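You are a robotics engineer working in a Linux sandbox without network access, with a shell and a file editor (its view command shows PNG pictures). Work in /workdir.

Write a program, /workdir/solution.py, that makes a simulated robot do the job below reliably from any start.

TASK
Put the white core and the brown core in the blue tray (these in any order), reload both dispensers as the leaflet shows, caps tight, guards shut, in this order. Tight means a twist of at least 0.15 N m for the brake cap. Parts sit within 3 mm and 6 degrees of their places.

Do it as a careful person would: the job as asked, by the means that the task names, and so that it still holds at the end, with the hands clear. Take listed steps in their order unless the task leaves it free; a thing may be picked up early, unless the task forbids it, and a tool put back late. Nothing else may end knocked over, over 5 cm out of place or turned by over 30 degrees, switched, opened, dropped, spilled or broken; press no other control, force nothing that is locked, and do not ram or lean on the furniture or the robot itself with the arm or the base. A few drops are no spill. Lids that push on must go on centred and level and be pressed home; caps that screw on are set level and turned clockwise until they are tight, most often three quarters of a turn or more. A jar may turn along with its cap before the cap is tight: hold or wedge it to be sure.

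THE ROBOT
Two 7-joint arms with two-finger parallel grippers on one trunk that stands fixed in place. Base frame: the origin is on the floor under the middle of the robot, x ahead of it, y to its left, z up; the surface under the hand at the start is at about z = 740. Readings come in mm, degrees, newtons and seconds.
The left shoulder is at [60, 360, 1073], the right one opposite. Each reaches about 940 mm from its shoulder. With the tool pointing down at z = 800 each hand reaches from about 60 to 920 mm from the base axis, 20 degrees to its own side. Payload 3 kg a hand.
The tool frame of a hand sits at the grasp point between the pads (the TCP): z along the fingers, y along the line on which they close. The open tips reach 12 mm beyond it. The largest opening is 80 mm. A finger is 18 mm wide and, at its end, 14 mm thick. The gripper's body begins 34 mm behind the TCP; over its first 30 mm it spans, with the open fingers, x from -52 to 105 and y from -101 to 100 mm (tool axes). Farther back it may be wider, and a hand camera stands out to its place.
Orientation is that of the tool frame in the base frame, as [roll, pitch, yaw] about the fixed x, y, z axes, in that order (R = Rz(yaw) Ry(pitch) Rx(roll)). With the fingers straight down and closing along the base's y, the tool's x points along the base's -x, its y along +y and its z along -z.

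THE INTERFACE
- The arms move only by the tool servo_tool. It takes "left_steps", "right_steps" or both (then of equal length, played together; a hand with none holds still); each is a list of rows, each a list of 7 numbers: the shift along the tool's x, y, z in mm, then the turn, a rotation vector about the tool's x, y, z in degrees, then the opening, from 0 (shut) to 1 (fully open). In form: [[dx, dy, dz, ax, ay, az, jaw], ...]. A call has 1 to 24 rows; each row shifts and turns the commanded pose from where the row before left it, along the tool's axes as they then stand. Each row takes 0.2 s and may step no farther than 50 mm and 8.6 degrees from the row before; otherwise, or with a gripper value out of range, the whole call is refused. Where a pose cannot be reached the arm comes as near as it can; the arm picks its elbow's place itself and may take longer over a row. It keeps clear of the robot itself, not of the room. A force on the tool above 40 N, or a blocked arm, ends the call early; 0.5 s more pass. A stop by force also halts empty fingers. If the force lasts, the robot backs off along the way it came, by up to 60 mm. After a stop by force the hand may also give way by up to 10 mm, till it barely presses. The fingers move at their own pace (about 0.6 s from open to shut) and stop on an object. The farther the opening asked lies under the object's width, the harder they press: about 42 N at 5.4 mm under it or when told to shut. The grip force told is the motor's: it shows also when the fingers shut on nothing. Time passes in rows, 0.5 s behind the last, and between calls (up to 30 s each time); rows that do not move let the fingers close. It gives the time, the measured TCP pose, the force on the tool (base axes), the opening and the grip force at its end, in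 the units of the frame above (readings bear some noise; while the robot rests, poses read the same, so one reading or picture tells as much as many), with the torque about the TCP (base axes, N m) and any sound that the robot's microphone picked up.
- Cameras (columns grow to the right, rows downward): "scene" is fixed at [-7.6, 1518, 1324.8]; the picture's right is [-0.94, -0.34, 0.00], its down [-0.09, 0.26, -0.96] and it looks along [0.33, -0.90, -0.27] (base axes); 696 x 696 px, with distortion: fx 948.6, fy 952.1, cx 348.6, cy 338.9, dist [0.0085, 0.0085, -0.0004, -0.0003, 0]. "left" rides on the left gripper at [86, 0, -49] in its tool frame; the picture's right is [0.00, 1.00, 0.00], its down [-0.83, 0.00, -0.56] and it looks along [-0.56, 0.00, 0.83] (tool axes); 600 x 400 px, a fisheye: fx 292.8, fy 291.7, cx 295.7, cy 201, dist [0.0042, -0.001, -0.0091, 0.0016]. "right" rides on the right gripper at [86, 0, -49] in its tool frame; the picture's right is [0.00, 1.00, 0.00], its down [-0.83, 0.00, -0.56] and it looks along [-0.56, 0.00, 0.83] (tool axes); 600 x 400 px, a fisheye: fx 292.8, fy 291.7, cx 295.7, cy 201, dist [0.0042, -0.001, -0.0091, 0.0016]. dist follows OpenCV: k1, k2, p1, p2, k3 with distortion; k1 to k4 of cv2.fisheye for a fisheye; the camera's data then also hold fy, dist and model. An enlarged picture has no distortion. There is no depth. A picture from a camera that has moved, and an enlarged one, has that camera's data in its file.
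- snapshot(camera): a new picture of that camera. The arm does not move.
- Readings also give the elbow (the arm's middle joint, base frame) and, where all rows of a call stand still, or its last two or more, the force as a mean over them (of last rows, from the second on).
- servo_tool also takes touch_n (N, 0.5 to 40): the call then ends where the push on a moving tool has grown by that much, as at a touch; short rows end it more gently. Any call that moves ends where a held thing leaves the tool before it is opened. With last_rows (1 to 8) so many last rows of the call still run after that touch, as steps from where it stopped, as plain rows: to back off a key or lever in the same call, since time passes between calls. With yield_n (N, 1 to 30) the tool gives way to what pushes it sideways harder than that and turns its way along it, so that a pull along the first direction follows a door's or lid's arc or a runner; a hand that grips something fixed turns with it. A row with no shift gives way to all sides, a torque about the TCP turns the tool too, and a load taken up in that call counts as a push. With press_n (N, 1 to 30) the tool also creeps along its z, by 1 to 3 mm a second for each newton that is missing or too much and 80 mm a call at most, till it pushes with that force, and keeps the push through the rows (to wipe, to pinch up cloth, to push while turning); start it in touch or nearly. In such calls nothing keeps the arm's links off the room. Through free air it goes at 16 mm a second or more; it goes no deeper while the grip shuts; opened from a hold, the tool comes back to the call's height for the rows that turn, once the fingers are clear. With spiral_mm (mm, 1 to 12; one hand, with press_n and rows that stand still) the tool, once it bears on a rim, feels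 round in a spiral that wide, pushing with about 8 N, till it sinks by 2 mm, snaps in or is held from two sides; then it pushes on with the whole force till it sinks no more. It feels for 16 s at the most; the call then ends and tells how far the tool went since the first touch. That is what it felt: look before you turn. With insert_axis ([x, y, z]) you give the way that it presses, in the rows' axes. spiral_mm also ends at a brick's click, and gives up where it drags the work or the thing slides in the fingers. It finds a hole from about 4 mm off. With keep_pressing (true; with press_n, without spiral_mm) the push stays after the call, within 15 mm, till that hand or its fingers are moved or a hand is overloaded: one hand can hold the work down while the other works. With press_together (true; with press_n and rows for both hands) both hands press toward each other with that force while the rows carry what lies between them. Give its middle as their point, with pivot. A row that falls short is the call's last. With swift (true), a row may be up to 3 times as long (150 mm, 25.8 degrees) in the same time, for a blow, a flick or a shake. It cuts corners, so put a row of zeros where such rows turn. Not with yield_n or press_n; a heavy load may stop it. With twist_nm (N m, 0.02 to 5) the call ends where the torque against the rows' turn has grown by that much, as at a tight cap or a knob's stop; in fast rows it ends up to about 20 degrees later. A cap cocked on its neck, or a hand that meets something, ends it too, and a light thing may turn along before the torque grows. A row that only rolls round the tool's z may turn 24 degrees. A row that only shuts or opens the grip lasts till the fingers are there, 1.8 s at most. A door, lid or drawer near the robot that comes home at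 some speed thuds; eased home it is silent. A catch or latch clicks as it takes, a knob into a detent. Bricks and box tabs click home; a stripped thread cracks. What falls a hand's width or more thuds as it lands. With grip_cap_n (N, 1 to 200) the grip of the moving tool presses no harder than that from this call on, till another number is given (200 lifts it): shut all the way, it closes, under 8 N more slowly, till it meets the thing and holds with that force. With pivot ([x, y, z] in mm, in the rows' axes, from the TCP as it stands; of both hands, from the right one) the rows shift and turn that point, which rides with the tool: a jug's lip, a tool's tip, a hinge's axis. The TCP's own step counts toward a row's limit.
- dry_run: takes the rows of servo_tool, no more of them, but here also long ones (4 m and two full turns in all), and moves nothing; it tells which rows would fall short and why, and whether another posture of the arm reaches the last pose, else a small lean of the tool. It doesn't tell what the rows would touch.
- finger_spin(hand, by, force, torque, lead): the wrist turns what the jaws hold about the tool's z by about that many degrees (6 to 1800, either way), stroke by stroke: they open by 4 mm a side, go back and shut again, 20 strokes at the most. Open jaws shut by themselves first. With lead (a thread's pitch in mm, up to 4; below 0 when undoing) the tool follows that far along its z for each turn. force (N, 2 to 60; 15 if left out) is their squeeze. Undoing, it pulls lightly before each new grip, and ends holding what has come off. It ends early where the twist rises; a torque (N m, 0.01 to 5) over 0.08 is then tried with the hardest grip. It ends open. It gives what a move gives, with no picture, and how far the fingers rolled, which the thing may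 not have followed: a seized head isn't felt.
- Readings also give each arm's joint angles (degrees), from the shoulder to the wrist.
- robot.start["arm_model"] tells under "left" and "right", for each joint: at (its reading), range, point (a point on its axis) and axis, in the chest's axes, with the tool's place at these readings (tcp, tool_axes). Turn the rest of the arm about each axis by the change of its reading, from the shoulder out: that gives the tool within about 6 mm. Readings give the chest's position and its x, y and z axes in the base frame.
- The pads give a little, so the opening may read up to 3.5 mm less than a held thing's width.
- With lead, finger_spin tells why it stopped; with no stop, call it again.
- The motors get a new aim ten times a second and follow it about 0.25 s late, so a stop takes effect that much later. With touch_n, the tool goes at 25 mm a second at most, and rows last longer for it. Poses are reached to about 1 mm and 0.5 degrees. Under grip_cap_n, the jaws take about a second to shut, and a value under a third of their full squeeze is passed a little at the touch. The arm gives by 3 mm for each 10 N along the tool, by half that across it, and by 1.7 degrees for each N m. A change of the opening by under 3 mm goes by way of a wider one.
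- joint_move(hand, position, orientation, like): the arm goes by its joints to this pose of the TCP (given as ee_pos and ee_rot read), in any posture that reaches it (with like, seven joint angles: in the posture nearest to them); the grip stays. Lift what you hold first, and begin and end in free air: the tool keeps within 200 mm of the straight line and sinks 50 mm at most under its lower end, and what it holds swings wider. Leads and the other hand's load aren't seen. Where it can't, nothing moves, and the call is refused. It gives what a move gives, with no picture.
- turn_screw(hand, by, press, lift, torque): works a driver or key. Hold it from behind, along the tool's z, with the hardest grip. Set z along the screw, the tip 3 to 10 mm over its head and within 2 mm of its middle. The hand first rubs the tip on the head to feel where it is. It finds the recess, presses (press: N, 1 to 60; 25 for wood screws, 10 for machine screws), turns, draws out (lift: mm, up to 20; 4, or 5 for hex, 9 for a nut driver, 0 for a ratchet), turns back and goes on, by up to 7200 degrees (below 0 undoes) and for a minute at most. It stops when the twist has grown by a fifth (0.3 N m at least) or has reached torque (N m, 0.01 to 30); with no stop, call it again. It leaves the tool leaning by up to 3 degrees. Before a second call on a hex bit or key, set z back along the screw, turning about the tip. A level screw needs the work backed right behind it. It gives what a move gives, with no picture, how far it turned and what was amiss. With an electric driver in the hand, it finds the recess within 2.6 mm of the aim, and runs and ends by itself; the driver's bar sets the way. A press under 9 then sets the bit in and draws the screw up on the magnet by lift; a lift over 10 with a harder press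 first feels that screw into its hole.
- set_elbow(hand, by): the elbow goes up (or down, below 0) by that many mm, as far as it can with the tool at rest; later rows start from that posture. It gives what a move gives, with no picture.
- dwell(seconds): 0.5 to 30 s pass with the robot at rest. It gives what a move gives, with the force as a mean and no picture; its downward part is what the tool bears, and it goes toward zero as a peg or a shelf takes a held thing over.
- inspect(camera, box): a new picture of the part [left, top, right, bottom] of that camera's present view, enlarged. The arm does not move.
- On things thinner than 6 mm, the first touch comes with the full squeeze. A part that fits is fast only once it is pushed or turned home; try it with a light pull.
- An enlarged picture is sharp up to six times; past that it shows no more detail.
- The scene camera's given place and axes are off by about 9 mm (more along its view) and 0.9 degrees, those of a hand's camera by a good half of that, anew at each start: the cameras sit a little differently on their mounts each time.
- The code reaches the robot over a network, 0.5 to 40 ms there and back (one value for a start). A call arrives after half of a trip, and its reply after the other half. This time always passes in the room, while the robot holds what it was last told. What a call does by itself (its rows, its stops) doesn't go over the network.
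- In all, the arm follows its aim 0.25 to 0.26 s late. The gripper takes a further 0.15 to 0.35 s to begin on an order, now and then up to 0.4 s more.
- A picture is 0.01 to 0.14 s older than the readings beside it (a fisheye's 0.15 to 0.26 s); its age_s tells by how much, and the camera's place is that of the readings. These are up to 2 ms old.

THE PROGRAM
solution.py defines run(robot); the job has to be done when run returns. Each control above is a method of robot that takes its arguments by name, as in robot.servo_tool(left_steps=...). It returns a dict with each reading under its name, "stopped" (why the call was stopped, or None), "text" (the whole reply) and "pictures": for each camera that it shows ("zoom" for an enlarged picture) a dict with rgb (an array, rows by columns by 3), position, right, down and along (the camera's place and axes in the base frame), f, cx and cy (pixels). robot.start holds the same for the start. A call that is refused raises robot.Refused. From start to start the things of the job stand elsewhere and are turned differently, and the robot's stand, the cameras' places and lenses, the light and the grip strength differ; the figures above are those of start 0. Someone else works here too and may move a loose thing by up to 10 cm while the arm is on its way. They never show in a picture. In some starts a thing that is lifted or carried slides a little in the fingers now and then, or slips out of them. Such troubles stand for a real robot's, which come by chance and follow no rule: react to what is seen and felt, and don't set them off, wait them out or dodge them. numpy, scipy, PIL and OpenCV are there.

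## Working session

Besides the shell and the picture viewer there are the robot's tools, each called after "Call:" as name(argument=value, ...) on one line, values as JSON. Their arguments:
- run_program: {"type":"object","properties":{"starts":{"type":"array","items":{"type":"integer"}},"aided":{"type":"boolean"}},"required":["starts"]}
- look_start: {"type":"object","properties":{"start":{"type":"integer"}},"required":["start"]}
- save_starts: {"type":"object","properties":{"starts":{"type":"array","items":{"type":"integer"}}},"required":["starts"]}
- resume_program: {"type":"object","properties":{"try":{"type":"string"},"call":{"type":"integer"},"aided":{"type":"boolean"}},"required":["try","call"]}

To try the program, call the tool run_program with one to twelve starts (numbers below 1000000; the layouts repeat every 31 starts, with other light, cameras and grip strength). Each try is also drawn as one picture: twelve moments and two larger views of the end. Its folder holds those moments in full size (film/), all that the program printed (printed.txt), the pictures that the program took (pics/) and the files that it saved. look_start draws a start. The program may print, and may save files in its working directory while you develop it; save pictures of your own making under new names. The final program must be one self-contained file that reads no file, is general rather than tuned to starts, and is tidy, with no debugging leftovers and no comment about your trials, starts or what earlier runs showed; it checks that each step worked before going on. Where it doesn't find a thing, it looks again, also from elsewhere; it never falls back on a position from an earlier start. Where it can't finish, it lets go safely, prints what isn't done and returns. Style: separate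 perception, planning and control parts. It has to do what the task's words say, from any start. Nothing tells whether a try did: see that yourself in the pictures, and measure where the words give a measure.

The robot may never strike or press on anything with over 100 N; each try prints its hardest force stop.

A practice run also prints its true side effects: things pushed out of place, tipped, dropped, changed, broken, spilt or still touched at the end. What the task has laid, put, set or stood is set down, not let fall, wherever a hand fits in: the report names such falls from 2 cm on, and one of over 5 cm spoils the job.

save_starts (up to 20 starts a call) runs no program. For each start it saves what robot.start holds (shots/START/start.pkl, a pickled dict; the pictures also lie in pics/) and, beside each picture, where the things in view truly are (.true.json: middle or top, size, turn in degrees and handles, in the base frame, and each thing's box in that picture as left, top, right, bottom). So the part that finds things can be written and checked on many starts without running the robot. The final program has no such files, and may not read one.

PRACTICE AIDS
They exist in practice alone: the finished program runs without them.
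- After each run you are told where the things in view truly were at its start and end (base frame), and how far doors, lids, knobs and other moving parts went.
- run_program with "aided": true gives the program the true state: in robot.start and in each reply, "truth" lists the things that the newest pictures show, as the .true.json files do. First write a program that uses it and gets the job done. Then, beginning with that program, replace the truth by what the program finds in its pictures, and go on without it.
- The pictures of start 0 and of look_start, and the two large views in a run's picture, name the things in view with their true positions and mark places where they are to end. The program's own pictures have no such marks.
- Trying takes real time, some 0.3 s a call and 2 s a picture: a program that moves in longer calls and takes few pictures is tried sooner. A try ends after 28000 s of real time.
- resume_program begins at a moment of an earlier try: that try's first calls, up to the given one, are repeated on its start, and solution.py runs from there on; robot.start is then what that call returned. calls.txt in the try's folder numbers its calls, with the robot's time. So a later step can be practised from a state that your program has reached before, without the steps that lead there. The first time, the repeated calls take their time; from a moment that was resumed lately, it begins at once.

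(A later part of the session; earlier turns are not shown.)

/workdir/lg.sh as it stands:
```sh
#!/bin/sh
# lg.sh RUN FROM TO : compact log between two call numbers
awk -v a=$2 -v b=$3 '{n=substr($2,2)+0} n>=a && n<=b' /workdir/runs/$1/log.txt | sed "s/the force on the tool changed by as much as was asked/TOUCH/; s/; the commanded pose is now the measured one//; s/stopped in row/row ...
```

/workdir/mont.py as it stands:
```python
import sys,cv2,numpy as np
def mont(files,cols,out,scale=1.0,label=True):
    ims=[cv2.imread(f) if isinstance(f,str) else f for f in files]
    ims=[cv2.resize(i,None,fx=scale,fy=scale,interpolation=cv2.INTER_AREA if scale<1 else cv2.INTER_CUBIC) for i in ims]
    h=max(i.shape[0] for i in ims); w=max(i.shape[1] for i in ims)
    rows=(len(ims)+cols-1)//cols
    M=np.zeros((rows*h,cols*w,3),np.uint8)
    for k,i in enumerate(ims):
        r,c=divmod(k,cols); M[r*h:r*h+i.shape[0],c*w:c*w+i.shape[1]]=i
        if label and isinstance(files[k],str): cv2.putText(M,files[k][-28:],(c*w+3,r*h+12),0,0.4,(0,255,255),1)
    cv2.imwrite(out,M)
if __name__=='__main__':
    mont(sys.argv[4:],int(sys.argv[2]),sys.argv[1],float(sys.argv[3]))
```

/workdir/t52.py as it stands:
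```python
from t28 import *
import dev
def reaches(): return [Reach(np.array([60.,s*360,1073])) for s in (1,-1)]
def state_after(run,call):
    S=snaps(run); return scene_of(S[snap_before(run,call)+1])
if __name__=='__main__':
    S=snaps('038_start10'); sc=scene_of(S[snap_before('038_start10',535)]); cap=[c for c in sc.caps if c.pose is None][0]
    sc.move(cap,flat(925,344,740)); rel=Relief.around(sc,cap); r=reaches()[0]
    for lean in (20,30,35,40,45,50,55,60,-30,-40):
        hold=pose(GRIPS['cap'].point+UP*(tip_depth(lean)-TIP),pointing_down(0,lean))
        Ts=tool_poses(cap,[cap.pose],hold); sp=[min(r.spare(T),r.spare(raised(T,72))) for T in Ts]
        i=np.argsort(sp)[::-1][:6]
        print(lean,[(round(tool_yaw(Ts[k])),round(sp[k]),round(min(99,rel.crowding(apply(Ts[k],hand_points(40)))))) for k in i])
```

```bash
cd /workdir && cat src/b_parts.py src/i_control.py
```

```text
# ======================================================================== the parts
# A solid is the vertex array of a convex block; a part is a list of solids in its own frame,
# whose origin is the middle of its foot.


def top_of(solid):
    return float(solid[:, 2].max())


def disc(radius, z0, z1, centre=(0, 0)):
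    return prism(ring(radius, 0, 24 if radius < 20 else 60, centre=centre), z0, z1)


def strip(one_side, other_side, z0, z1):
    """Blocks that fill the space between two lines of equally many points."""
    a, b = np.asarray(one_side, float), np.asarray(other_side, float)
    return [prism([a[i], a[i + 1], b[i + 1], b[i]], z0, z1) for i in range(len(a) - 1)]


def band(inner, outer, z0, z1, start=0.0, end=359.99):
    count = int((end - start) / 15) + 2
    return strip(ring(inner, 0, count, start, end), ring(outer, 0, count, start, end), z0, z1)


def box(x, y, z):
    return prism([(x[0], y[0]), (x[1], y[0]), (x[1], y[1]), (x[0], y[1])], *z)


TABLE_Z = 740.0

# The board's frame is that of the right-hand nest, on the board's top, with x toward the leaflet.
BOARD_THICKNESS = 12.2
BOARD_SLAB = box((-55, 145), (-152, 264), (-BOARD_THICKNESS, 0))
NEST_Y = {"teal": 0.0, "orange": 190.0}
NEST_DOT, NEST_DOT_RADIUS = (114.9, 47.95), 15.9
NEST_STOPS = ([apply(flat(0, 0, 0, a), np.vstack([box((44.6, 53), (-8, 8), (0, 0))[:4],
                                                  box((46.5, 53), (-8, 8), (7.5, 7.5))[:4]]))
               for a in (70, 145, -145, -70)]
              + [np.vstack([disc(4.4, 0, 6.7, peg), ring(3.1, 8.9, 24, centre=peg)])
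                 for peg in ((103.4, 17.2), (109.9, -32.7))])
BOARD_STOPS = [stop + [0, y, 0] for y in NEST_Y.values() for stop in NEST_STOPS]
LEAFLET = [box((146 + 4 * i, 345), (-165, 268), (-BOARD_THICKNESS, 7.0 * i)) for i in range(38)]
RACK = box((-192, -92), (-146, -102), (-BOARD_THICKNESS, 1.8))
RACK_PINS = [disc(2.5, 0, 15, (x, -124)) for x in (-170, -114)]
TABLE_TOP = box((-243, 340), (-465, 568), (-BOARD_THICKNESS, -BOARD_THICKNESS))
WALL = box((340, 900), (-1500, 1500), (0, 2000))
SILL_X, SILL_Z = 280.0, 285.0

# A dispenser's frame is in the middle of its hub, with x toward the blade.
SEAT_Z = 12.0
HUB_TOP, CAP_DOWN, CAP_SEAT, STUD_TOP = 46.0, 47.0, 50.3, 61.0
PIN, PIN_TOP = (86.8, 3.6), 46.0
HINGE = (92.0, -21.2)
PLATE_X = (25, 35, 42, 52, 60, 68, 80, 89, 93, 105, 119)
PLATE = [disc(43.9, 0, 3.7)] + strip(
    np.c_[PLATE_X, (35, 28.3, 23.2, 19.6, 16.8, 15.6, 16.5, 17.1, 16.0, 7.1, -0.3)],
    np.c_[PLATE_X, (-33, -29.7, -27.9, -26.3, -25.4, -24.7, -23.7, -25.3, -26.3, -27, -24)], 0, 3.7)
HUB_INNER, HUB_OUTER, HUB_RIM = 33.7, 36.9, 44.6
HUB = [s for a in (0, 180) for s in band(HUB_INNER, HUB_OUTER, 0, HUB_RIM, a - 52, a + 52)]
NOSE = prism([(132.3, -9), (120.5, -3), (104.5, -19.5), (104.7, -26.5), (116.3, -26.5)], 0, 50)
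FITTINGS = [disc(7, 0, 46.6), disc(3, 0, STUD_TOP), disc(3, 0, PIN_TOP, PIN), disc(8, 5, 51, HINGE)]

# The guard in the frame of its hinge, as it stands at GUARD_OPEN degrees; at 0 it is home.
GUARD_OPEN, GUARD_TOP = 70.0, 49.5
GUARD_FACE = np.array([(13, 3.2), (10.6, -33.8), (7.7, -68.8), (6.3, -78.8), (4.3, -88.8), (1.2, -98.8),
                       (-3.7, -108.8), (-9, -116.3), (-14.5, -122.8)])
GUARD = strip(GUARD_FACE, GUARD_FACE - [2.2, 0], SEAT_Z, GUARD_TOP)

CORE_INNER, CORE_OUTER, CORE_HEIGHT = 37.8, 42.5, 36.0
ROLL_INNER, ROLL_OUTER, ROLL_HEIGHT = 38.1, 60.0, 35.0
ROLLER_RADIUS, ROLLER_HEIGHT = 8.5, 36.0
LYING = 35.0  # a roller tilted more than this lies on its side
END_OVER_END = pose(UP * ROLLER_HEIGHT, rot("x", 180))
CAP_RADIUS, KNOB_RADIUS, CAP_HEIGHT = 43.0, 15.0, 23.0
TRAY_SIZE, TRAY_HEIGHT, TRAY_FLOOR = (215.0, 115.0), 29.5, 4.0
TRAY_OUTSIDE = np.vstack([ring(9, z, 4, a, a + 90, corner) for size, z in (((188, 89), 0), ((197, 97), TRAY_HEIGHT))
                          for a, corner in zip((0, 90, 180, 270), rectangle(*size))])

SOLIDS = {
    "dispenser": PLATE + HUB + [NOSE] + FITTINGS,
    "core": band(CORE_INNER, CORE_OUTER, 0, CORE_HEIGHT),
    "roll": band(ROLL_INNER, ROLL_OUTER, 0, ROLL_HEIGHT),
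    "roller": [disc(ROLLER_RADIUS, 0, ROLLER_HEIGHT)],
    "cap": [disc(CAP_RADIUS, 0, 3), disc(KNOB_RADIUS, 0, CAP_HEIGHT)],
    "tray": [prism(rectangle(205, 105), 0, TRAY_FLOOR)]
    + strip(rectangle(*TRAY_SIZE)[[0, 1, 2, 3, 0]], rectangle(205, 105)[[0, 1, 2, 3, 0]], 0, TRAY_HEIGHT),
}


def guard_frame(angle):
    return flat(*HINGE, 0, angle - GUARD_OPEN)


class Thing:
    """A loose part: its kind and colour, and its pose once it has been seen."""

    def __init__(self, colour, kind, T=None):
        self.colour, self.kind, self.pose = colour, kind, T
        self.guard = GUARD_OPEN if kind == "dispenser" else None
        self.last_pose = T  # kept while the thing is out of sight
        self.base = None  # the dispenser or tray that carries it
        self.goal, self.held = None, False
        self.turned = 0.0  # how far a cap has been screwed on

    def __str__(self):
        return f"the {self.colour} {self.kind}"

    def guard_solids(self, T):
        return [] if self.guard is None else [apply(T @ guard_frame(self.guard), s) for s in GUARD]

    def solids(self, T=None):
        """In the base frame, for the thing where it is or at pose T."""
        T = self.pose if T is None else T
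        return [apply(T, s) for s in SOLIDS[self.kind]] + self.guard_solids(T)

    def middle(self, T=None):
        centre = {"dispenser": (42, -5, 25), "cap": (0, 0, 10)}.get(self.kind, (0, 0, 18))
        return apply(self.pose if T is None else T, centre)

    def motion_since(self, T):
        """The rigid motion that brought the thing from pose T to where it is, less a round thing's spin."""
        if not self.round:
            return self.pose @ inv(T)
        axis = self.pose[:3, 2] * np.sign(self.pose[:3, 2] @ T[:3, 2] + 1e-9)
        return pose(self.middle(), turn_between(T[:3, 2], axis)) @ pose(-self.middle(T))

    def lies(self, T=None):
        return self.kind == "roller" and tilt_of(self.pose if T is None else T) > LYING

    @property
    def done(self):
        return self.goal is not None and self.goal.met(self)

    @property
    def round(self):
        return self.kind not in ("dispenser", "tray")

    @property
    def radius(self):
        return {"dispenser": 95, "core": 48, "roll": 65, "roller": 22, "cap": 46, "tray": 125}[self.kind]


# The hand in the tool frame. The camera's axes are right, down and along its view.
TIP = 12.0
FULL_OPENING = 80.0
WRIST = np.vstack([ring(85, z, 24) for z in range(-260, -124, 27)])
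CAMERA_MOUNT = pose((86, 0, -49), rot("y", -34.23) @ rot("z", 90))


def hand_boxes(opening):
    """(x range, y range, z range) of the blocks of the hand."""
    finger = [((-9, 9), (0, 14.2), (-6, TIP)), ((-9.5, 9.5), (5, 19.5), (-14, -6)),
              ((-10, 10), (9, 25.5), (-35, -14))]
    fingers = [(x, sorted(side * (np.array(y) + opening / 2)), z) for x, y, z in finger for side in (1, -1)]
    return fingers + [((-20, 20), (-101, 101), (-112, -34.6)), ((-53, -20), (-18, 18), (-82, -45)),
                      ((70, 108), (-13, 13), (-82, -49)), ((20, 70), (-13, 13), (-112, -75)),
                      ((-45, 45), (-45, 45), (-125, -105))]


# ======================================================================== control

ROWS_PER_CALL = 24
ROW_TURN = 8.3
FULL_SQUEEZE, LIGHT_SQUEEZE, BEARING_DOWN = 200.0, 10.0, 5.0  # N


class Rig:
    """The robot with its latest readings."""

    def __init__(self, robot):
        self.robot, self.reading = robot, robot.start
        self.arms = (Arm(self, "left"), Arm(self, "right"))

    def other(self, arm):
        return self.arms[1 - self.arms.index(arm)]

    def arm_of(self, reach):
        return next(arm for arm in self.arms if arm.reach is reach)

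    def call(self, control, **arguments):
        """Use one of the robot's controls; returns why it stopped early, if it did."""
        try:
            self.reading = getattr(self.robot, control)(**arguments)
        except self.robot.Refused as refusal:
            raise Trouble(f"the robot refused ({refusal})") from None
        stopped = self.reading["stopped"]
        if "left the tool" in (stopped or "") or any(arm.load and arm.width < arm.grip.width / 2 for arm in self.arms):
            raise Dropped("it slipped out of the fingers")
        return stopped


class Arm:
    """One arm with its gripper and camera, and the thing that it holds."""

    def __init__(self, rig, side):
        self.rig, self.side, self.mount = rig, side, CAMERA_MOUNT
        start = rig.reading
        chest = pose(start["chest position"], np.array(start["chest axes"]).T)
        self.reach = Reach(apply(chest, start["arm_model"][side]["point"][0]))
        self.aim, self.opening, self.squeeze = self.pose, FULL_OPENING, FULL_SQUEEZE  # as last commanded
        self.load = self.in_hand = self.grip = None
        self.upright_posture = [float(angle) for angle in self.read("joint angles")]

    def read(self, name):
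        return np.asarray(self.rig.reading[f"{self.side}_{name}"], float)

    @property
    def pose(self):
        return pose(self.read("ee_pos"), rot("xyz", self.read("ee_rot")))

    @property
    def width(self):
        return float(self.read("width"))

    def wound(self, limit):
        """Whether the arm is empty and its upper arm has twisted by more than this, toward its joints' ends."""
        return self.load is None and abs(self.read("joint angles")[2]) > limit

    def swing(self, T):
        """Go to a pose by the joints, ending with the elbow up; the tool may swing wide, so the air has to be free."""
        angles = Rotation.from_matrix(T[:3, :3]).as_euler("xyz", degrees=True)
        try:
            self.rig.call("joint_move", hand=self.side, position=T[:3, 3].tolist(), orientation=angles.tolist(),
                          like=self.upright_posture)
        finally:
            self.aim = self.pose

    def path(self, corners, step, rests=True):
        """Poses, one for each row, from where the tool is aimed through these corners."""
        path = [self.aim]
        for corner in corners:
            if len(path) == 1 or not np.allclose(corner, path[-1], atol=0.01):
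                path += self.reach.line(path[-1], corner, step, ROW_TURN) + [corner] * rests
        return path[1:]

    def play(self, path, **options):
        """Follow these poses; True if a touch that was asked for ended that."""
        for first in range(0, len(path), ROWS_PER_CALL):
            poses = [self.aim] + path[first:first + ROWS_PER_CALL]
            changes = [inv(a) @ b for a, b in zip(poses, poses[1:])]
            rows = [[float(v) for v in (*T[:3, 3], *rotvec(T[:3, :3]), self.opening / FULL_OPENING)] for T in changes]
            try:
                stopped = self.rig.call("servo_tool", **{f"{self.side}_steps": rows}, **options)
            finally:
                self.aim = self.aim_after(poses)
            if stopped and not {"touch_n", "twist_nm"} & set(options):
                raise Trouble(f"the {self.side} arm was stopped ({stopped})")
            if stopped:
                return True
        return False

    def aim_after(self, poses):
        """The commanded pose after a call along these poses."""
        if "commanded pose is now the measured one" in self.rig.reading["text"]:
            return self.pose
        if self.rig.reading["stopped"]:
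            poses = [poses[0]] + [T for a, b in zip(poses, poses[1:]) for T in self.reach.line(a, b, 0.2, 0.2)]
            poses = [min(poses, key=lambda T: distance(T, self.pose))]
        return poses[-1] if distance(poses[-1], self.pose) < 6 else self.pose

    def move(self, *corners, step=45.0):
        """Through free air."""
        for _ in range(2):
            self.play(self.path(corners, step))
            corners = corners[-1:]
            if distance(self.pose, corners[0]) < 6:
                return
        self.reach.caution += 8
        raise Trouble(f"the {self.side} arm fell short")

    def settle(self, T):
        """Come exactly over a place that is near."""
        for _ in range(3):
            self.move(T, step=10.0)
            if gap_xy(self.pose[:3, 3], T[:3, 3]) < 0.9:
                return
            self.aim = shifted(self.aim, 0.6 * (self.pose - T)[:3, 3])

    def lift(self, height):
        self.move(raised(self.aim, height), step=10.0)

    def feel(self, *corners, force=4.0, step=5.0, rests=True):
        """Slowly, up to a touch; True if there was one."""
        return self.play(self.path(corners, step, rests), touch_n=force)

    def fingers(self, opening, squeeze=FULL_SQUEEZE):
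        change = {} if squeeze == self.squeeze else {"grip_cap_n": squeeze}
        self.opening, self.squeeze = opening, squeeze
        self.play([self.aim] * 2, **change)

    def pinch(self, grip, squeeze=FULL_SQUEEZE):
        opening = self.opening
        if self.read("contact_force")[2] > 2:  # fingertips that rest on something could catch on it
            self.lift(1.5)
        self.fingers(0.0, squeeze)
        if abs(self.width - grip.width) > 3.5:
            self.fingers(opening)
            raise Trouble("the fingers did not shut on it")

    def twist(self, T):
        """Turn what the fingers hold while bearing down on it, so that its base stays put; True if it resists."""
        return self.play(self.path([T], 5.0), press_n=BEARING_DOWN, twist_nm=0.12)

    def wrench(self, torque):
        """Turn on clockwise in small steps, with the full grip; True once the wrist feels this torque."""
        self.fingers(0.0)
        for _ in range(14):
            self.play([self.aim @ pose(R=rot("z", 0.8))] * 2, press_n=BEARING_DOWN)
            if self.read("wrist_torque")[2] >= torque:
                return True
        return False

    def snapshot(self):
        self.rig.call("dwell", seconds=0.5)  # a picture is older than the readings, so the arm must have come to rest
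        picture = self.rig.robot.snapshot(camera=self.side)["pictures"][self.side]
        return View(picture, self.pose, self.mount, self.width)

    def points(self):
        """Points on the hand and its load, in the tool frame."""
        if self.load is None:
            return hand_points(5 * round(max(self.opening, self.width) / 5))
        return np.vstack([hand_points(5 * round(self.width / 5)), skin_points(self.load.solids(self.in_hand))])

    def take(self, thing, planned, grip):
        """Shut the fingers on a thing, for which this tool pose was planned."""
        self.pinch(grip)
        self.load, self.in_hand, self.grip = thing, inv(planned) @ thing.pose, grip
        self.in_hand[[0, 2], 3] = (inv(self.pose) @ thing.pose)[[0, 2], 3]  # along y the pads draw it to their middle
        thing.held, thing.base, thing.turned = True, None, 0.0

    def release(self):
        thing, self.load = self.load, None
        thing.held = False
        self.fingers(self.grip.opening)
```

```bash
cd /workdir && cat src/f_find.py && cat t53.py t65.py t43.py
```

```text
# ======================================================================== perception: finding things

ENOUGH, SURE, CLEAR = 0.45, 0.55, 0.8  # shares of a thing's edges that are seen where a fit draws them
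SURE_OF_ROLLER = 0.7  # more, since shadows and the robot's own dark parts can look like one


class Scene:
    """What is known of the table: the board's pose and the loose things."""

    def __init__(self, board):
        self.board = board
        self.dispensers = [Thing(colour, "dispenser") for colour in NEST_Y]
        self.cores = [Thing(colour, "core") for colour in ("white", "brown")]
        self.rolls = [Thing(colour, "roll") for colour in ("red", "yellow")]
        self.caps = [Thing("grey", "cap") for _ in NEST_Y]
        self.rollers = [Thing("black", "roller") for _ in NEST_Y]
        self.tray = Thing("blue", "tray")
        self.things = self.dispensers + [self.tray] + self.rolls + self.cores + self.caps + self.rollers

    @property
    def table_z(self):
        return self.board[2, 3] - BOARD_THICKNESS

    def nest(self, colour):
        return self.board @ flat(0, NEST_Y[colour], 0)

    def fixed(self, solids):
        return [apply(self.board, solid) for solid in solids]

    def over(self, block, points, inset=0.0):
        """Which points lie over a block of the bench."""
        local = apply(inv(self.board), points)[..., :2]
        return np.all((local > block.min(0)[:2] + inset) & (local < block.max(0)[:2] - inset), axis=-1)

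    def ground(self, points):
        """The height of the table, the board or the rack under these points."""
        rise = np.select([self.over(block, points) for block in (BOARD_SLAB, RACK)],
                         [BOARD_THICKNESS, np.ptp(RACK[:, 2])])
        return self.table_z + rise

    def others(self, thing):
        return [t for t in self.things if t is not thing and t.pose is not None]

    def riders(self, thing):
        return [t for t in self.others(thing) if t.base is thing]

    def move(self, thing, T):
        """Note a thing's pose; what it carries goes with it."""
        for rider in self.riders(thing):
            self.move(rider, T @ inv(thing.last_pose) @ rider.pose)
        thing.pose = thing.last_pose = T

    def covers(self, thing, T):
        """What may hide a thing at this pose."""
        near = [t for t in self.others(thing) if gap_xy(t.middle(), T[:3, 3]) < t.radius + thing.radius + 80 or t.held]
        return Covers([solid for t in near for solid in t.solids()] + thing.guard_solids(T))


def dark_spots(rgb, size):
    """How much darker than its surroundings each cell is, from 0 to 1."""
    grey = rgb.mean(-1)
    return 1 - grey / (cv2.morphologyEx(grey, cv2.MORPH_CLOSE, np.ones((size, size), np.uint8)) + 5)


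def match(evidence, grid, inside, outside, yaws):
    """Slide a pattern of points over a map: per cell the best mean inside less mean outside, and its yaw."""
    half = int(np.linalg.norm(np.vstack([inside, outside])[:, :2], axis=1).max() / grid.step) + 2
    small = Grid((-half * grid.step,) * 2, (half * grid.step,) * 2, grid.step)
    best, best_yaw = np.full(grid.shape, -np.inf), np.zeros(grid.shape)
    for yaw in yaws:
        kernel = np.zeros((2 * half + 1,) * 2, np.float32)
        for points, weight in ((inside, 1.0), (outside, -1.0)):
            np.add.at(kernel, small.cells(apply(flat(0, 0, 0, yaw), points)), weight / len(points))
        score = cv2.filter2D(evidence.astype(np.float32), -1, kernel, borderType=cv2.BORDER_CONSTANT)
        best_yaw[score > best] = yaw
        best = np.maximum(best, score)
    return best, best_yaw


def peaks(score, yaws, grid, z, count, apart):
    """The best few separate places in a score map, as (score, pose)."""
    score, found = score.astype(np.float32), []
    for _ in range(count):
        row, column = np.unravel_index(np.argmax(score), score.shape)
        found.append((float(score[row, column]), flat(*grid.place(row, column, z), yaws[row, column])))
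        cv2.circle(score, (int(column), int(row)), int(apart / grid.step), -1.0, -1)
    return found


def find_board(views):
    """The board's rough pose from the dark stops of its nests, or None."""
    grid, z = Grid((350, -450), (1000, 450), 2.0), TABLE_Z + BOARD_THICKNESS
    stops = np.array([stop.mean(0) for stop in BOARD_STOPS])
    around = np.vstack([ring(17, 0, 8, centre=stop) for stop in stops])
    plane, fits = grid.points(z + 4), []
    for view in views:
        evidence = cv2.GaussianBlur(dark_spots(view.sample(view.project(plane)), 13) * view.shows(plane), (0, 0), 1.0)
        for _, guess in peaks(*match(evidence, grid, stops, around, np.arange(-30, 30.1, 1.5)), grid, z, 3, 20):
            fits.append(fit_pose([view], board_edges, guess, (8, 8, 4, 0, 0, 3), (5, 3, 3)))
    best = max(fits, key=lambda fit: fit.count)
    return best.pose if best.count > 100 and best.share > 0.4 else None


def calibrate(views_by_hand, board):
    """Fit the board's pose and each camera's place on its hand together: (fit, camera mounts)."""
    slot = {id(view): 4 + 6 * i for i, views in enumerate(views_by_hand) for view in views}

    def mount(x, i):
        return CAMERA_MOUNT @ pose(x[i:i + 3], from_rotvec(x[i + 3:i + 6]))

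    def place(x):
        return flat(board[0, 3] + x[0], board[1, 3] + x[1], TABLE_Z + BOARD_THICKNESS + x[2], yaw_of(board) + x[3])

    views = sum(views_by_hand, [])
    fit = fit_edges(views, board_edges, place, [10, 10, 0.3, 3] + [5, 5, 12, 0.7, 0.7, 0.7] * len(views_by_hand),
                    (12, 9, 6, 4, 3, 3), lambda x, view: view.tool @ mount(x, slot[id(view)]))
    fit.pose = place(fit.x)
    return fit, [mount(fit.x, 4 + 6 * i) for i in range(len(views_by_hand))]


def best_views(views, thing, T, count=3):
    """The views that show a thing at this pose nearest and most fully."""
    middle = thing.middle(T)
    around = ring(0.8 * thing.radius, middle[2], 12, centre=middle)
    worth = [view.shows(around).mean() ** 2 / view.pixel_size(middle) for view in views]
    return [views[i] for i in np.argsort(worth)[::-1][:count] if worth[i] > 0] or views[:1]


def colour_share(views, thing, T, covers):
    points = apply(T, PATTERNS[thing.kind][0].inside)
    shown = np.vstack([view.sample(view.project(points)[None])[0][covers.leave(view, points)] for view in views])
    return float(likeness(shown[None], thing.colour, sheen=True).mean()) if len(shown) else 0.0


def bed(scene, thing, T):
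    """A grid about a thing at pose T, and the heights on it of what the thing could rest on."""
    grid = Grid(thing.middle(T) - 130, thing.middle(T) + 130, 1.5)
    loose = [solid for t in scene.others(thing) if not t.held for solid in t.solids()]
    heights = grid.heights(loose + scene.fixed(BOARD_STOPS + RACK_PINS + LEAFLET))
    return grid, np.maximum(heights, scene.ground(grid.points(0)))


def borne(scene, thing, T):
    """Whether a thing at this pose would be in a seat, or else neither float nor sink into anything."""
    if thing.goal and any(distance(T, seat) < 6 for seat in thing.goal.seats_now()):
        return True
    grid, heights = bed(scene, thing, T)
    skin = apply(T, skin_points(SOLIDS[thing.kind]))
    least, most = ((spread(heights, np.ones((5, 5)))[grid.cells(skin)] - skin[:, 2]).max()
                   for spread in (cv2.erode, cv2.dilate))
    return least < 3.5 and most > -5


def fit_thing(scene, thing, views, guess, slack, reaches, frame=None):
    """Fit a thing's pose; the fit's share is cut where little is seen or the colour is not the thing's."""
    covers = scene.covers(thing, guess)
    model = partial(covers.trim, partial(part_edges, thing))
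    fit = fit_pose(views, model, guess, slack, reaches, pose(thing.middle(guess)) if frame is None else frame)
    fit.share *= ramp(fit.count, 0, 30) * ramp(colour_share(views, thing, fit.pose, covers), 0.15, 0.35)
    if thing.kind == "roller":
        fit.pose = fit.pose @ END_OVER_END if tilt_of(fit.pose) > 90 else fit.pose
        fit.share *= 1.0 if thing.held or borne(scene, thing, fit.pose) else 0.6
    return fit


def best_of(fits):
    """The first clear one of these fits, or else the best."""
    best = Fit(None, -1.0, 0)
    for fit in fits:
        best = max(best, fit, key=lambda f: f.share)
        if best.share > CLEAR:
            break
    return best


def fit_resting(scene, thing, views, guess):
    """Fit a thing that keeps its height and its tilt."""
    lying = thing.lies(guess)
    slack = (8, 8, 0, 0, 0, 0 if thing.round and not lying else 0.7 if thing.done else 10)
    starts = [(0, (5, 3, 3)), (0, (12, 7, 4, 3))] + lying * [(-5, (5, 3, 3)), (5, (5, 3, 3))]
    return best_of(fit_thing(scene, thing, views, shifted(guess, along * guess[:3, 2] * [1, 1, 0]), slack, reaches)
                   for along, reaches in starts)


def plainer(plain, askew):
    """Of two fits, the one that lets a thing lie askew only if it is clearly better and truly differs."""
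    a, b = plain.pose, askew.pose
    differs = angle_between(a[:3, 2], b[:3, 2]) > 3 or abs(a[2, 3] - b[2, 3]) > 3
    return askew if differs and askew.share > plain.share + 0.12 else plain


def lowest_pose(scene, thing, T):
    """How a thing would come to rest, on whatever stands there, with its middle over where it is at pose T."""
    middle = thing.middle(T)
    grid, heights = bed(scene, thing, T)
    skin = np.vstack([skin_points(SOLIDS[thing.kind]), PATTERNS[thing.kind][0].inside * [1, 1, 0]])
    options = []
    for tilt, way in product(range(0, 53, 4), range(0, 360, 15)):
        tilted = pose(middle, from_rotvec(tilt * heading(way))) @ shifted(T, -middle)
        points = apply(tilted, skin)
        options.append(raised(tilted, (heights[grid.cells(points)] - points[:, 2]).max()))
    return min(options, key=lambda P: thing.middle(P)[2])


def fit_settled(scene, thing, views, guess):
    """Fit a thing that should rest as guessed but may have come to lie askew or on top of something."""
    def starts():
        if resting.share > 0.1:
            yield resting.pose
        for T in (guess, resting.pose) if not thing.done else ():
            lowest = lowest_pose(scene, thing, T)
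            if thing.middle(lowest)[2] > thing.middle(T)[2] + 2:
                yield lowest

    resting = fit_resting(scene, thing, views, guess)
    if resting.share > CLEAR or (thing.kind == "roller" and not thing.lies(guess)):
        return resting
    askew = best_of(fit_thing(scene, thing, views, start, (8, 8, 5, 6, 6, 6), reaches)
                    for start in starts() for reaches in ((5, 4, 3), (12, 8, 6, 4, 3)))
    if askew.pose is None or (thing.done and thing.middle(askew.pose)[2] < thing.middle(guess)[2] - 1.5):
        return resting
    return plainer(resting, askew)


def fit_in_hand(scene, thing, view):
    """Fit a thing between the pads, where it can have slid down and, less often, aside or round."""
    reaches = [round(mm / view.pixel_size(view.tool[:3, 3])) + 2 for mm in (4, 2.5, 1.2, 0.6, 0.4)]
    tool, axis = view.tool, thing.pose[:3, 2]
    pads = pose(tool[:3, 3], turn_between(tool[:3, 2], axis * np.sign(axis @ tool[:3, 2])) @ tool[:3, :3])

    def fit(slides, swings, aside, swing_slack):
        slack = (aside, 0.3, 4, 0, swing_slack, 0 if thing.round else 0.7)
        starts = [pads @ pose(slide, rot("y", swing)) @ inv(pads) for slide in slides for swing in swings]
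        return best_of(fit_thing(scene, thing, [view], T @ thing.pose, slack, reaches, pads) for T in starts)

    if thing.kind == "roller":  # too small for one picture to tell its distance or its tilt
        return fit([(0, 0, slide) for slide in (0, 6, 12, -6)], (0,), 0, 0)
    best = fit([(0, 0, 0)], (0,), 1, 0)
    if best.share < CLEAR:
        slid = fit(((0, 0, 6), (0, 0, 12), (6, 0, 0), (-6, 0, 0), (0, 0, -6)), (0,), 1, 0)
        best = slid if slid.share > best.share + 0.15 else best
    return best if best.share > CLEAR else plainer(best, fit(((0, 0, 0), (0, 0, 6)), (0, 12, -12), 3.5, 5))


def guard_angle(dispenser, views):
    """How far a dispenser's guard stands open, or None if the views do not show it."""
    face = np.vstack([np.c_[GUARD_FACE[1:], np.full(len(GUARD_FACE) - 1, z)] for z in (25, 35, 45)])
    maps = [likeness(view.smooth, "purple").astype(np.float32) for view in views]

    def purple(angle):
        points = apply(dispenser.pose @ guard_frame(angle), face)
        return np.mean([view.sample(view.project(points)[None], m)[0] * view.shows(points)
                        for view, m in zip(views, maps)])

    rough = max(np.arange(0.0, 111), key=purple)
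    if purple(rough) < 0.08:
        return None
    fit = fit_pose(views, guard_edges, dispenser.pose @ guard_frame(rough), (0, 0, 0, 0, 0, 4), (8, 5, 3))
    return rough + (fit.x[0] if fit.count > 20 else 0.0)


def colour_map(scene, thing, views, grid, height, known):
    """Where the pictures show a thing's colour at this height over the ground, outside of some known things."""
    points = grid.points(0)
    points[..., 2] = scene.ground(points) + height
    solids = [solid for t in known for solid in t.solids()] + scene.fixed(BOARD_STOPS)
    total, weights = np.zeros(grid.shape), np.zeros(grid.shape)
    for view in views:
        pixels, sight = view.project(points), view.eye - points
        steepness = 2 if thing.kind == "roller" else 8
        weight = unit(sight)[..., 2] ** steepness * (300 / np.linalg.norm(sight, axis=-1)) ** 2
        weight *= view.overlooks(points) & (view.sample(pixels, view.mask(solids)) == 0)
        total += weight * view.sample(pixels, likeness(view.smooth, thing.colour).astype(np.float32))
        weights += weight
    return total / (weights + 0.02) * ~scene.over(LEAFLET[0], points)


def guesses(scene, thing, views):
    """Rough poses at which a thing may be: in its usual seats, on the bare table, or on top of something."""
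    if thing.kind == "core":
        yield from (raised(d.pose, SEAT_Z) for d in scene.dispensers if d.pose is not None)
    yield from thing.goal.places(scene, thing) if thing.goal else ()
    corners = apply(scene.board, TABLE_TOP)
    grid = Grid(corners.min(0) - 60, corners.max(0) + 60, 2.0)
    on_table = scene.over(TABLE_TOP, grid.points(0))
    twins = [t for t in scene.others(thing) if t.colour == thing.colour]
    searches = [scene.others(thing)] + [twins] * (thing.last_pose is not None)
    for known, pattern in product(searches, PATTERNS[thing.kind]):
        evidence = colour_map(scene, thing, views, grid, np.median(pattern.inside[:, 2]), known)
        score, yaws = match(evidence, grid, pattern.inside, pattern.outside, pattern.yaws)
        best = peaks(score * on_table, yaws, grid, 0, 8 if thing.kind == "roller" else 5, 0.6 * thing.radius + 10)
        yield from (raised(T, scene.ground(T[:3, 3])) @ pattern.resting
                    for value, T in best if value > max(0.06, best[0][0] / 2.5))


def find_thing(scene, thing, views):
    """A thing's pose anywhere on the table in these views, or None."""
    def credible(fit):
        middle = thing.middle(fit.pose)
        return fit.count > 130 and scene.over(TABLE_TOP, middle) and any(view.overlooks(middle) for view in views)

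    fitter = fit_settled if len(views) > 1 else fit_resting
    best = best_of(filter(credible, (fitter(scene, thing, best_views(views, thing, guess, 4), guess)
                                     for guess in guesses(scene, thing, views))))
    return best.pose if best.share > (SURE_OF_ROLLER if thing.kind == "roller" else SURE) else None


def in_plain_view(views, thing):
    middle = thing.middle()
    around = ring(thing.radius, middle[2], 12, centre=middle)
    return any(view.shows(around).all() and view.overlooks(middle) for view in views)


def update_scene(scene, views, wanted=(), settling=()):
    """Check the things that these views show, and follow those that have moved.

    A wanted thing that the views do not bear out loses its pose; any other keeps it.
    """
    strayed = []
    for thing in scene.things:
        if thing.held or thing.pose is None:
            continue
        if thing in wanted or (thing.base is None and in_plain_view(views, thing)):
            fitter = fit_settled if thing in settling else fit_resting
            fit = fitter(scene, thing, best_views(views, thing, thing.pose), thing.pose)
            if fit.share < ENOUGH:
                strayed += [thing] * (thing in wanted or not thing.done or len(views) > 1)
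            elif thing in wanted or (fit.share > CLEAR and gap_xy(thing.middle(fit.pose), thing.middle()) > 3):
                scene.move(thing, fit.pose)
    for thing in strayed:
        thing.pose = None
    for thing in scene.things:
        if thing.pose is None and not thing.held and (thing in strayed or thing in wanted):
            found = find_thing(scene, thing, views)
            if found is not None:
                scene.move(thing, found)
                thing.base = thing.goal.base if thing.done else None
            elif thing not in wanted:
                thing.pose = thing.last_pose
    for dispenser in scene.dispensers:
        if dispenser.pose is not None and not dispenser.held and in_plain_view(views, dispenser):
            angle = guard_angle(dispenser, best_views(views, dispenser, dispenser.pose))
            dispenser.guard = dispenser.guard if angle is None else angle
from t52 import *
def stuck(run,call):
    S=snaps(run); n=snap_before(run,call); sc=scene_of(S[n]); views=[view_of(S[i]) for i in (n-2,n-1,n)]
    th=[t for t in sc.things if t.pose is None][0]; update_scene(sc,views,[th]); return sc,th,views
CASES=(('038_start1',333),('038_start23',253),('038_start23',304),('037_start18',None))
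if __name__=='__main__':
  for run,call in CASES:
    if call is None:
        L=open(f'runs/{run}/log.txt').read().split('\n'); call=int([l for l in L if 'see the black' in l and 'tilt 90' in l][0].split('#')[1].split()[0])
    sc,th,views=stuck(run,call); rel=Relief.around(sc,th)
    print(run,call,th.middle(),tilt_of(th.pose),fit_thing(sc,th,views,th.pose,(1,1,0,0,0,1),(3,)).share, [round(d.guard) for d in sc.dispensers])
    f=fit_thing(sc,th,views,lowest_pose(sc,th,th.pose),(8,8,5,6,6,6),(5,4,3)); print('  askew',th.middle(f.pose),tilt_of(f.pose),f.share)
    for name,P in (('flat',th.pose),('askew',f.pose)):
        th.pose=P; out=[]
        for sign,offset,extra,yaw in product((1,-1),(13,10,7,4,0),(0,10,-10,20),(0,12,-12)):
            fe=sign*P[:3,2]; R=pointing_down(bearing(fe)+yaw,angle_between(fe,UP)-90+extra); T=pose(th.middle()-offset*fe-3*R[:,2],R)
            h=apply(T,hand_points(27)); out.append((round(rel.lift_needed(h,rel.maps[2])+1.2,1),round(rel.lift_needed(h[:1],rel.maps[2])),sign,offset,extra,yaw,round(max(r.spare(T) for r in reaches()))))
        print('  ',name,sorted(out)[:4])
from t53 import *
import time,dev
class FakeRig:
    def __init__(s): s.arms=[Plan(reach=r) for r in reaches()]
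class W(Worker):
    def carry(s,th,goal):
        p=s.plan_taking(th,goal)
        if p is None: print('   blocked',th); return s.make_room(th,goal)
        if th.lies(): T=goal.places(s.scene,th)[0]
        else:
            hold=inv(th.pose)@p.pose; q=plan_placing(p.reach,Relief.around(s.scene,th),th,goal,hold)
            if q is None: goal=s.waiting_place(th); q=plan_placing(p.reach,Relief.around(s.scene,th),th,goal,hold)
            T=q.pose@inv(hold)
        print('   carry',th,th.pose[:3,3].round(),'->',goal.name,T[:3,3].round(),round(yaw_of(T)),'ends'*(p.grip is BY_ITS_ENDS),'cost',round(p.cost,1)); s.scene.move(th,T); th.base=goal.base
    def search(s,t): assert t.pose is not None
    def empty_hands(s,*a): pass
def finish(sc,upto=6):
    w=W(FakeRig()); w.scene=sc; steps=job_steps(sc)
    for st in steps[:upto]:
        for t in st.choice:
            if t.goal is None and st.thing is None and st.goal.met(t): st.thing=t; t.goal=st.goal
    t0=time.time()
    try: work_through(w,steps[:upto])
    except Lost as e: print('LOST',e)
    print('   cpu',round(time.time()-t0))
dev.print=lambda *a,**k: None if str(a[0]).startswith('Working') else print(*a,**k)
if __name__=='__main__':
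  for run,call in CASES[:3]:
    sc,th,views=stuck(run,call); print(run,call,th.middle(),round(tilt_of(th.pose))); finish(sc)
"""t43.py RUN:CALL ... : the three pictures before a call, enlarged round the thing that is sought"""
from t28 import *
rows=[]
for a in sys.argv[1:]:
    run,call,x,y=a.split(':'); S=snaps(run); n=snap_before(run,int(call))
    rows.append(np.hstack([crop(view_of(S[i]),lambda T,v:[],None,np.array([float(x),float(y),765.]),110,380) for i in (n-2,n-1,n)]))
cv2.imwrite('v/a.png',np.vstack(rows))
```

```bash
cd /workdir && ./lg.sh 041_start91 262 300 220 | grep -v "^ *[0-9.]* #[0-9]* *\. [LR] [0-9]* \[" | head -50; ./lg.sh 041_start83 208 230 220 | grep -v "^ *[0-9.]* #[0-9]* *\. [LR] [0-9]* \[" | head -30
```

```text
 494.6 #264 snap 50 left
 494.6 #264 see the black roller: [746. 21.6 752.5] yaw 0.0 tilt 0.0 | err [0. 0.6 0.5] true tilt 0 moved [-0.2 0.1 0. ]
 498.9 #267 . L 9 t4 [746.1 21.8 782. ] [-179.9 0. -174. ] F [ 0.4 -0.4 -0.2] w 26.6 J [ 42 65 -25] 
 500.2 #268 DROP the black roller [746. 21.6 799.5]
 502.9 #270 ! pick Dropped ethe black roller
 502.9 #270 ! carry Dropped ethe black roller
 502.9 #270 PRINT Trouble: ethe black roller
 502.9 #270 > empty_hands True
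 511.8 #275 snap 51 left
 517.1 #278 snap 52 left
 524.5 #281 snap 53 left
 524.5 #281 guard the teal dispenser 69.1
 524.5 #281 see the black roller: [773.2 -15.5 761. ] yaw 125.8 tilt 90.0 | err [-0.3 0.1 1. ] true tilt 90 
 524.5 #281 > carry the black roller a free place
 524.5 #281 > make_room the black roller a free place
 524.5 #281 ! make_room Trouble no hand can get at it
 524.5 #281 ! carry Trouble no hand can get at it
 524.5 #281 PRINT Trouble: no hand can get at it
 524.5 #281 > empty_hands False
 533.5 #283 . L joint 0 {'position': [380.0, 480.0, 1030.27548919735], 'orientation': [180.0, 0.0, 180.0], 'like': [1.4, -3.3, -0.3, 120.0, 0.0, 63.3, 1.1]} [ 380.2 480.5 1030.2] [-179.9 -0.2 179.9] F [ 0.7 -0.1 0. ] w 7
 538.8 #286 snap 54 right
 539.8 #287 . L joint 0 {'position': [380.0, 480.0, 1030.27548919735], 'orientation': [180.0, 0.0, 180.0], 'like': [1.4, -3.3, -0.3, 120.0, 0.0, 63.3, 1.1]} [ 380. 480.3 1030.6] [-179.9 -0.1 179.9] F [ 0. -0.2 0.8] w 79.
 544.7 #290 snap 55 right
 545.7 #291 . L joint 0 {'position': [380.0, 480.0, 1030.27548919735], 'orientation': [180.0, 0.0, 180.0], 'like': [1.4, -3.3, -0.3, 120.0, 0.0, 63.3, 1.1]} [ 380. 480.4 1030.6] [-179.9 -0.1 179.9] F [ 0. 0.5 -0.2] w 79.
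 550.9 #294 snap 56 right
 550.9 #294 guard the teal dispenser 68.9
 550.9 #294 see the black roller: [773.4 -15.7 761. ] yaw 126.2 tilt 90.0 | err [-0.2 -0.2 1. ] true tilt 90 
 550.9 #294 > carry the black roller a free place
 550.9 #294 > make_room the black roller a free place
 550.9 #294 ! make_room Trouble no hand can get at it
 550.9 #294 ! carry Trouble no hand can get at it
 550.9 #294 PRINT Trouble: no hand can get at it
 550.9 #294 > empty_hands False
 555.8 #295 . L joint 0 {'position': [380.0, 480.0, 1030.27548919735], 'orientation': [180.0, 0.0, 180.0], 'like': [1.4, -3.3, -0.3, 120.0, 0.0, 63.3, 1.1]} [ 380. 480.4 1030.6] [-179.9 -0.1 179.9] F [-0.2 -0.4 0.6] w 79
 564.8 #298 . R joint 0 {'position': [380.0, -480.0, 1030.27548919735], 'orientation': [180.0, 0.0, 180.0], 'like': [20.0, 9.3, 5.2, 109.0, -1.0, 61.8, 25.6]} [ 379.8 -480.1 1030.7] [179.9 0.1 179.9] F [ 0. -0.3 0.8] w 8
 396.0 #208 > set_down right its place on the pin
 400.7 #211 snap 42 right
 400.7 #211 in hand share 0.90 n 36 moved [0.1 0.8 1.4] the black roller: [809.8 -74.1 837.5] yaw 12.0 tilt 0.3 | err [-0.2 0. 0.5] true tilt 2
 400.7 #211 guard the orange dispenser 71.7
 400.7 #211 see the teal dispenser: [793.2 -85.1 752.2] yaw 0.0 tilt 0.0 guard 73 | err [-0.6 0.9 -4.8] true tilt 0 yaw err 0.0 moved [0.2 0.6 0. ]
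 400.7 #211 DROP the black roller [878.2 -82.4 874.4]
 405.2 #213 ! set_down Dropped ethe black roller
 405.2 #213 ! carry Dropped ethe black roller
 405.2 #213 PRINT Trouble: ethe black roller
 405.2 #213 > empty_hands True
 417.4 #218 snap 43 right
 421.4 #221 snap 44 right
 429.7 #225 snap 45 right
 429.7 #225 guard the teal dispenser 73.3
 429.7 #225 guard the orange dispenser 71.6
 429.7 #225 see the black roller: [892.5 -64.2 760.7] yaw 159.2 tilt 90.0 | err [-0.3 0.2 0.7] true tilt 90 
 429.7 #225 cpu 3.2
 429.7 #225 > carry the black roller its place on the pin
 429.7 #225 > make_room the black roller its place on the pin
 429.7 #225 ! make_room Trouble no hand can get at it
 429.7 #225 ! carry Trouble no hand can get at it
 429.7 #225 PRINT Trouble: no hand can get at it
 429.7 #225 > empty_hands False
 443.6 #229 snap 46 right
```

```bash
cd /workdir && export OMP_NUM_THREADS=1 OPENBLAS_NUM_THREADS=1 && python t43.py 041_start91:281:773:-15 041_start83:225:892:-64 && cat t28.py t52.py dev.py | head -120
```

```text
from dev import *
import re
def snap_before(run,call):
    L=open(f'runs/{run}/log.txt').read().split('\n')
    return int([re.search(r'snap (\d+)',l)[1] for l in L if 'snap' in l and int(l.split('#')[1].split()[0])<=call][-1])
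if __name__=='__main__':
  ims=[]
  for run,call in (('030_start4',211),('030_start1',187),('030_start10',199),('030_start10',191)):
    s=snaps(run)[snap_before(run,call)]; v=view_of(s); sc=scene_of(s)
    th=min((t for t in sc.rollers if t.pose is not None),key=lambda t:distance(t.pose,s['T']))
    f=fit_resting(sc,th,[v],th.pose); print(f.share,f.count,colour_share([v],th,th.pose,sc.covers(th,th.pose)))
    ims.append(crop(v,model_of(sc,th,th.pose),th.pose,th.middle(),45,300))
  cv2.imwrite('v/a.png',np.hstack(ims))
from t28 import *
import dev
def reaches(): return [Reach(np.array([60.,s*360,1073])) for s in (1,-1)]
def state_after(run,call):
    S=snaps(run); return scene_of(S[snap_before(run,call)+1])
if __name__=='__main__':
    S=snaps('038_start10'); sc=scene_of(S[snap_before('038_start10',535)]); cap=[c for c in sc.caps if c.pose is None][0]
    sc.move(cap,flat(925,344,740)); rel=Relief.around(sc,cap); r=reaches()[0]
    for lean in (20,30,35,40,45,50,55,60,-30,-40):
        hold=pose(GRIPS['cap'].point+UP*(tip_depth(lean)-TIP),pointing_down(0,lean))
        Ts=tool_poses(cap,[cap.pose],hold); sp=[min(r.spare(T),r.spare(raised(T,72))) for T in Ts]
        i=np.argsort(sp)[::-1][:6]
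        print(lean,[(round(tool_yaw(Ts[k])),round(sp[k]),round(min(99,rel.crowding(apply(Ts[k],hand_points(40)))))) for k in i])
import glob,pickle,json,sys
for f in sorted(glob.glob('/workdir/src/*.py')): exec(compile(open(f).read(),f,'exec'))
np.set_printoptions(precision=2,suppress=True,linewidth=200)
from mont import mont
def save(name,rgb): cv2.imwrite('/workdir/v/'+name,np.clip(rgb,0,255).astype(np.uint8)[...,::-1])
def bgr(rgb): return np.ascontiguousarray(np.clip(rgb,0,255).astype(np.uint8)[...,::-1])
def loadpic(path):
    d=json.load(open(path.replace('.png','.json'))); d['rgb']=cv2.imread(path)[...,::-1].copy(); return d
def grid(t,every=10,T=None):
    im=bgr(t.rgb); lo=t.low
    for k in (0,1):
        a=np.ceil(lo[k]/every)*every
        while (a-lo[k])/t.step<im.shape[k]:
            i=int(round((a-lo[k])/t.step))
            if k==0: im[i,::4]=255; cv2.putText(im,str(int(a)),(0,i),0,0.35,(0,255,255),1)
            else: im[::4,i]=255; cv2.putText(im,str(int(a)),(i,10),0,0.35,(0,255,255),1)
            a+=every
    return im
def draw(view,model,T,scale=1,reach=4):
    im=cv2.resize(bgr(view.rgb),None,fx=scale,fy=scale,interpolation=cv2.INTER_CUBIC)
    for e in model(T,view):
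        if not len(e.points): continue
        px=view.project(apply(T,e.points)); ok=view.shows(apply(T,e.points))
        for u in px[ok]: cv2.circle(im,tuple(int(v) for v in np.round(((u+.5)*scale-.5)*8)),5,(255,0,255),-1,cv2.LINE_AA,3)
    return im
def freefit(views,modelf,x0,slack,place,camera=None,reaches=(14,10,6,4,3,3)):
    """fit including shape parameters: modelf(x,T,view,ref) -> edges; re-evaluated with frozen topology by finite differences"""
    x=np.array(x0,float); slack=np.array(slack,float)
    for reach in reaches:
        M=[]
        for v in views:
            if camera: v.pose=camera(x,v)
            T=place(x,v)
            for verts_f,kind,cue in modelf(v):
                V=verts_f(x)
                if kind=='hull':
                    idx=cv2.convexHull(v.project(apply(T,V)).astype(np.float32),clockwise=True,returnPoints=False)[:,0]; closed=True
                else: idx=np.arange(len(V)); closed=kind=='loop'
                I,J,F=[],[],[]
                for a,b in zip(idx if closed else idx[:-1],np.roll(idx,-1)):
                    L=np.linalg.norm(V[b]-V[a]); n=max(1,int(L/2))
                    for f in (np.linspace(.7,L-.7,n)/L if n>1 else [.5]): I.append(a);J.append(b);F.append(f)
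                I,J,F=np.array(I),np.array(J),np.array(F)[:,None]
                P=V[I]*(1-F)+V[J]*F
                p,u,n,_=find_edges(v,T,Edges(P,P+.2*unit(V[J]-V[I]),cue),reach)
                if not len(p): continue
                k=np.argmin(np.linalg.norm(p[:,None]-P[None],axis=-1),1)
                M.append((v,verts_f,I[k],J[k],F[k],u,n))
        def res(y):
            out=[];cache={};cc={}
            for v,vf,I,J,F,u,n in M:
                if vf not in cache: cache[vf]=vf(y)
                if id(v) not in cc: cc[id(v)]=(place(y,v),camera(y,v) if camera else None)
                V=cache[vf]; T,c=cc[id(v)]
                out.append(((v.project(apply(T,V[I]*(1-F)+V[J]*F),c)-u)*n).sum(1))
            return np.concatenate(out)
        x=least_squares(lambda y:np.r_[res(y),(y-x0)/slack],x,loss='cauchy',f_scale=max(.6,reach/5),x_scale=slack,max_nfev=40).x
        r=res(x); print(reach,len(r),np.median(np.abs(r)),(np.abs(r)<1.3).mean())
    if camera:
        for v in views: v.pose=camera(x,v)
    return x

def given(p): return pose(p['position'],np.array([p['right'],p['down'],p['along']]).T)
def load(n):
    d=pickle.load(open(f'/workdir/cache/{n}.pkl','rb'))
    views=[View(x['pic'],x['T'],d['mount'][x['h']],x['w']) for x in d['D']]
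    return Scene(d['board']),views,d['truth']
ALL=sorted(int(f.split('/')[-1][:-4]) for f in glob.glob('/workdir/cache/*.pkl'))
def true_poses(truth,table=740.0):
    """name -> list of poses in my frames"""
    out={}; by={}
    for t in truth: by.setdefault(t['name'],[]).append(t)
    for c,core in (('orange','white'),('teal','brown')):
        if c+' hand dispenser' in by and core+' core' in by:
            d=by[c+' hand dispenser'][0]; k=by[core+' core'][0]
            out[c+' dispenser']=[flat(*k['centre'][:2],d['foot_top_z'][0],d['yaw']+90)]
        if core+' core' in by: k=by[core+' core'][0]; out[core+' core']=[flat(*k['centre'][:2],k['foot_top_z'][0])]
    for c in('red','yellow'): out[c+' roll']=[flat(*k['centre'][:2],k['foot_top_z'][0]) for k in by.get(c+' refill roll',[])]
    out['grey cap']=[flat(*k['centre'][:2],k['foot_top_z'][0]) for k in by.get('brake cap',[])]
    out['blue tray']=[flat(*k['top'][:2],740,k['yaw']) for k in by.get('scrap tray',[])]
    out['black roller']=[pose(np.array(k['centre'])-UP*18) for k in by.get('pressure roller',[])]
    return out
def crop(view,model,T,p,rad,size=400,reach=3):
    u=view.project(p); h=rad/view.pixel_size(p); k=size/(2*h)
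    M=np.array([[k,0,size/2-k*u[0]],[0,k,size/2-k*u[1]]])
    im=cv2.warpAffine(bgr(view.rgb),M,(size,size),flags=cv2.INTER_CUBIC)
    for e in model(T,view):
        if not len(e.points): continue
        P=apply(T,e.points)
        for q in view.project(P)[view.shows(P)]: cv2.circle(im,tuple(int(v) for v in np.round((M@[*q,1])*8)),7,(255,0,255),-1,cv2.LINE_AA,3)
        for q in find_edges(view,T,e,reach)[1]: cv2.circle(im,tuple(int(v) for v in np.round((M@[*q,1])*8)),5,(0,255,255),-1,cv2.LINE_AA,3)
    return im
def model_of(sc,th,T): return partial(sc.covers(th,T).trim,partial(part_edges,th))
def snaps(run):
```

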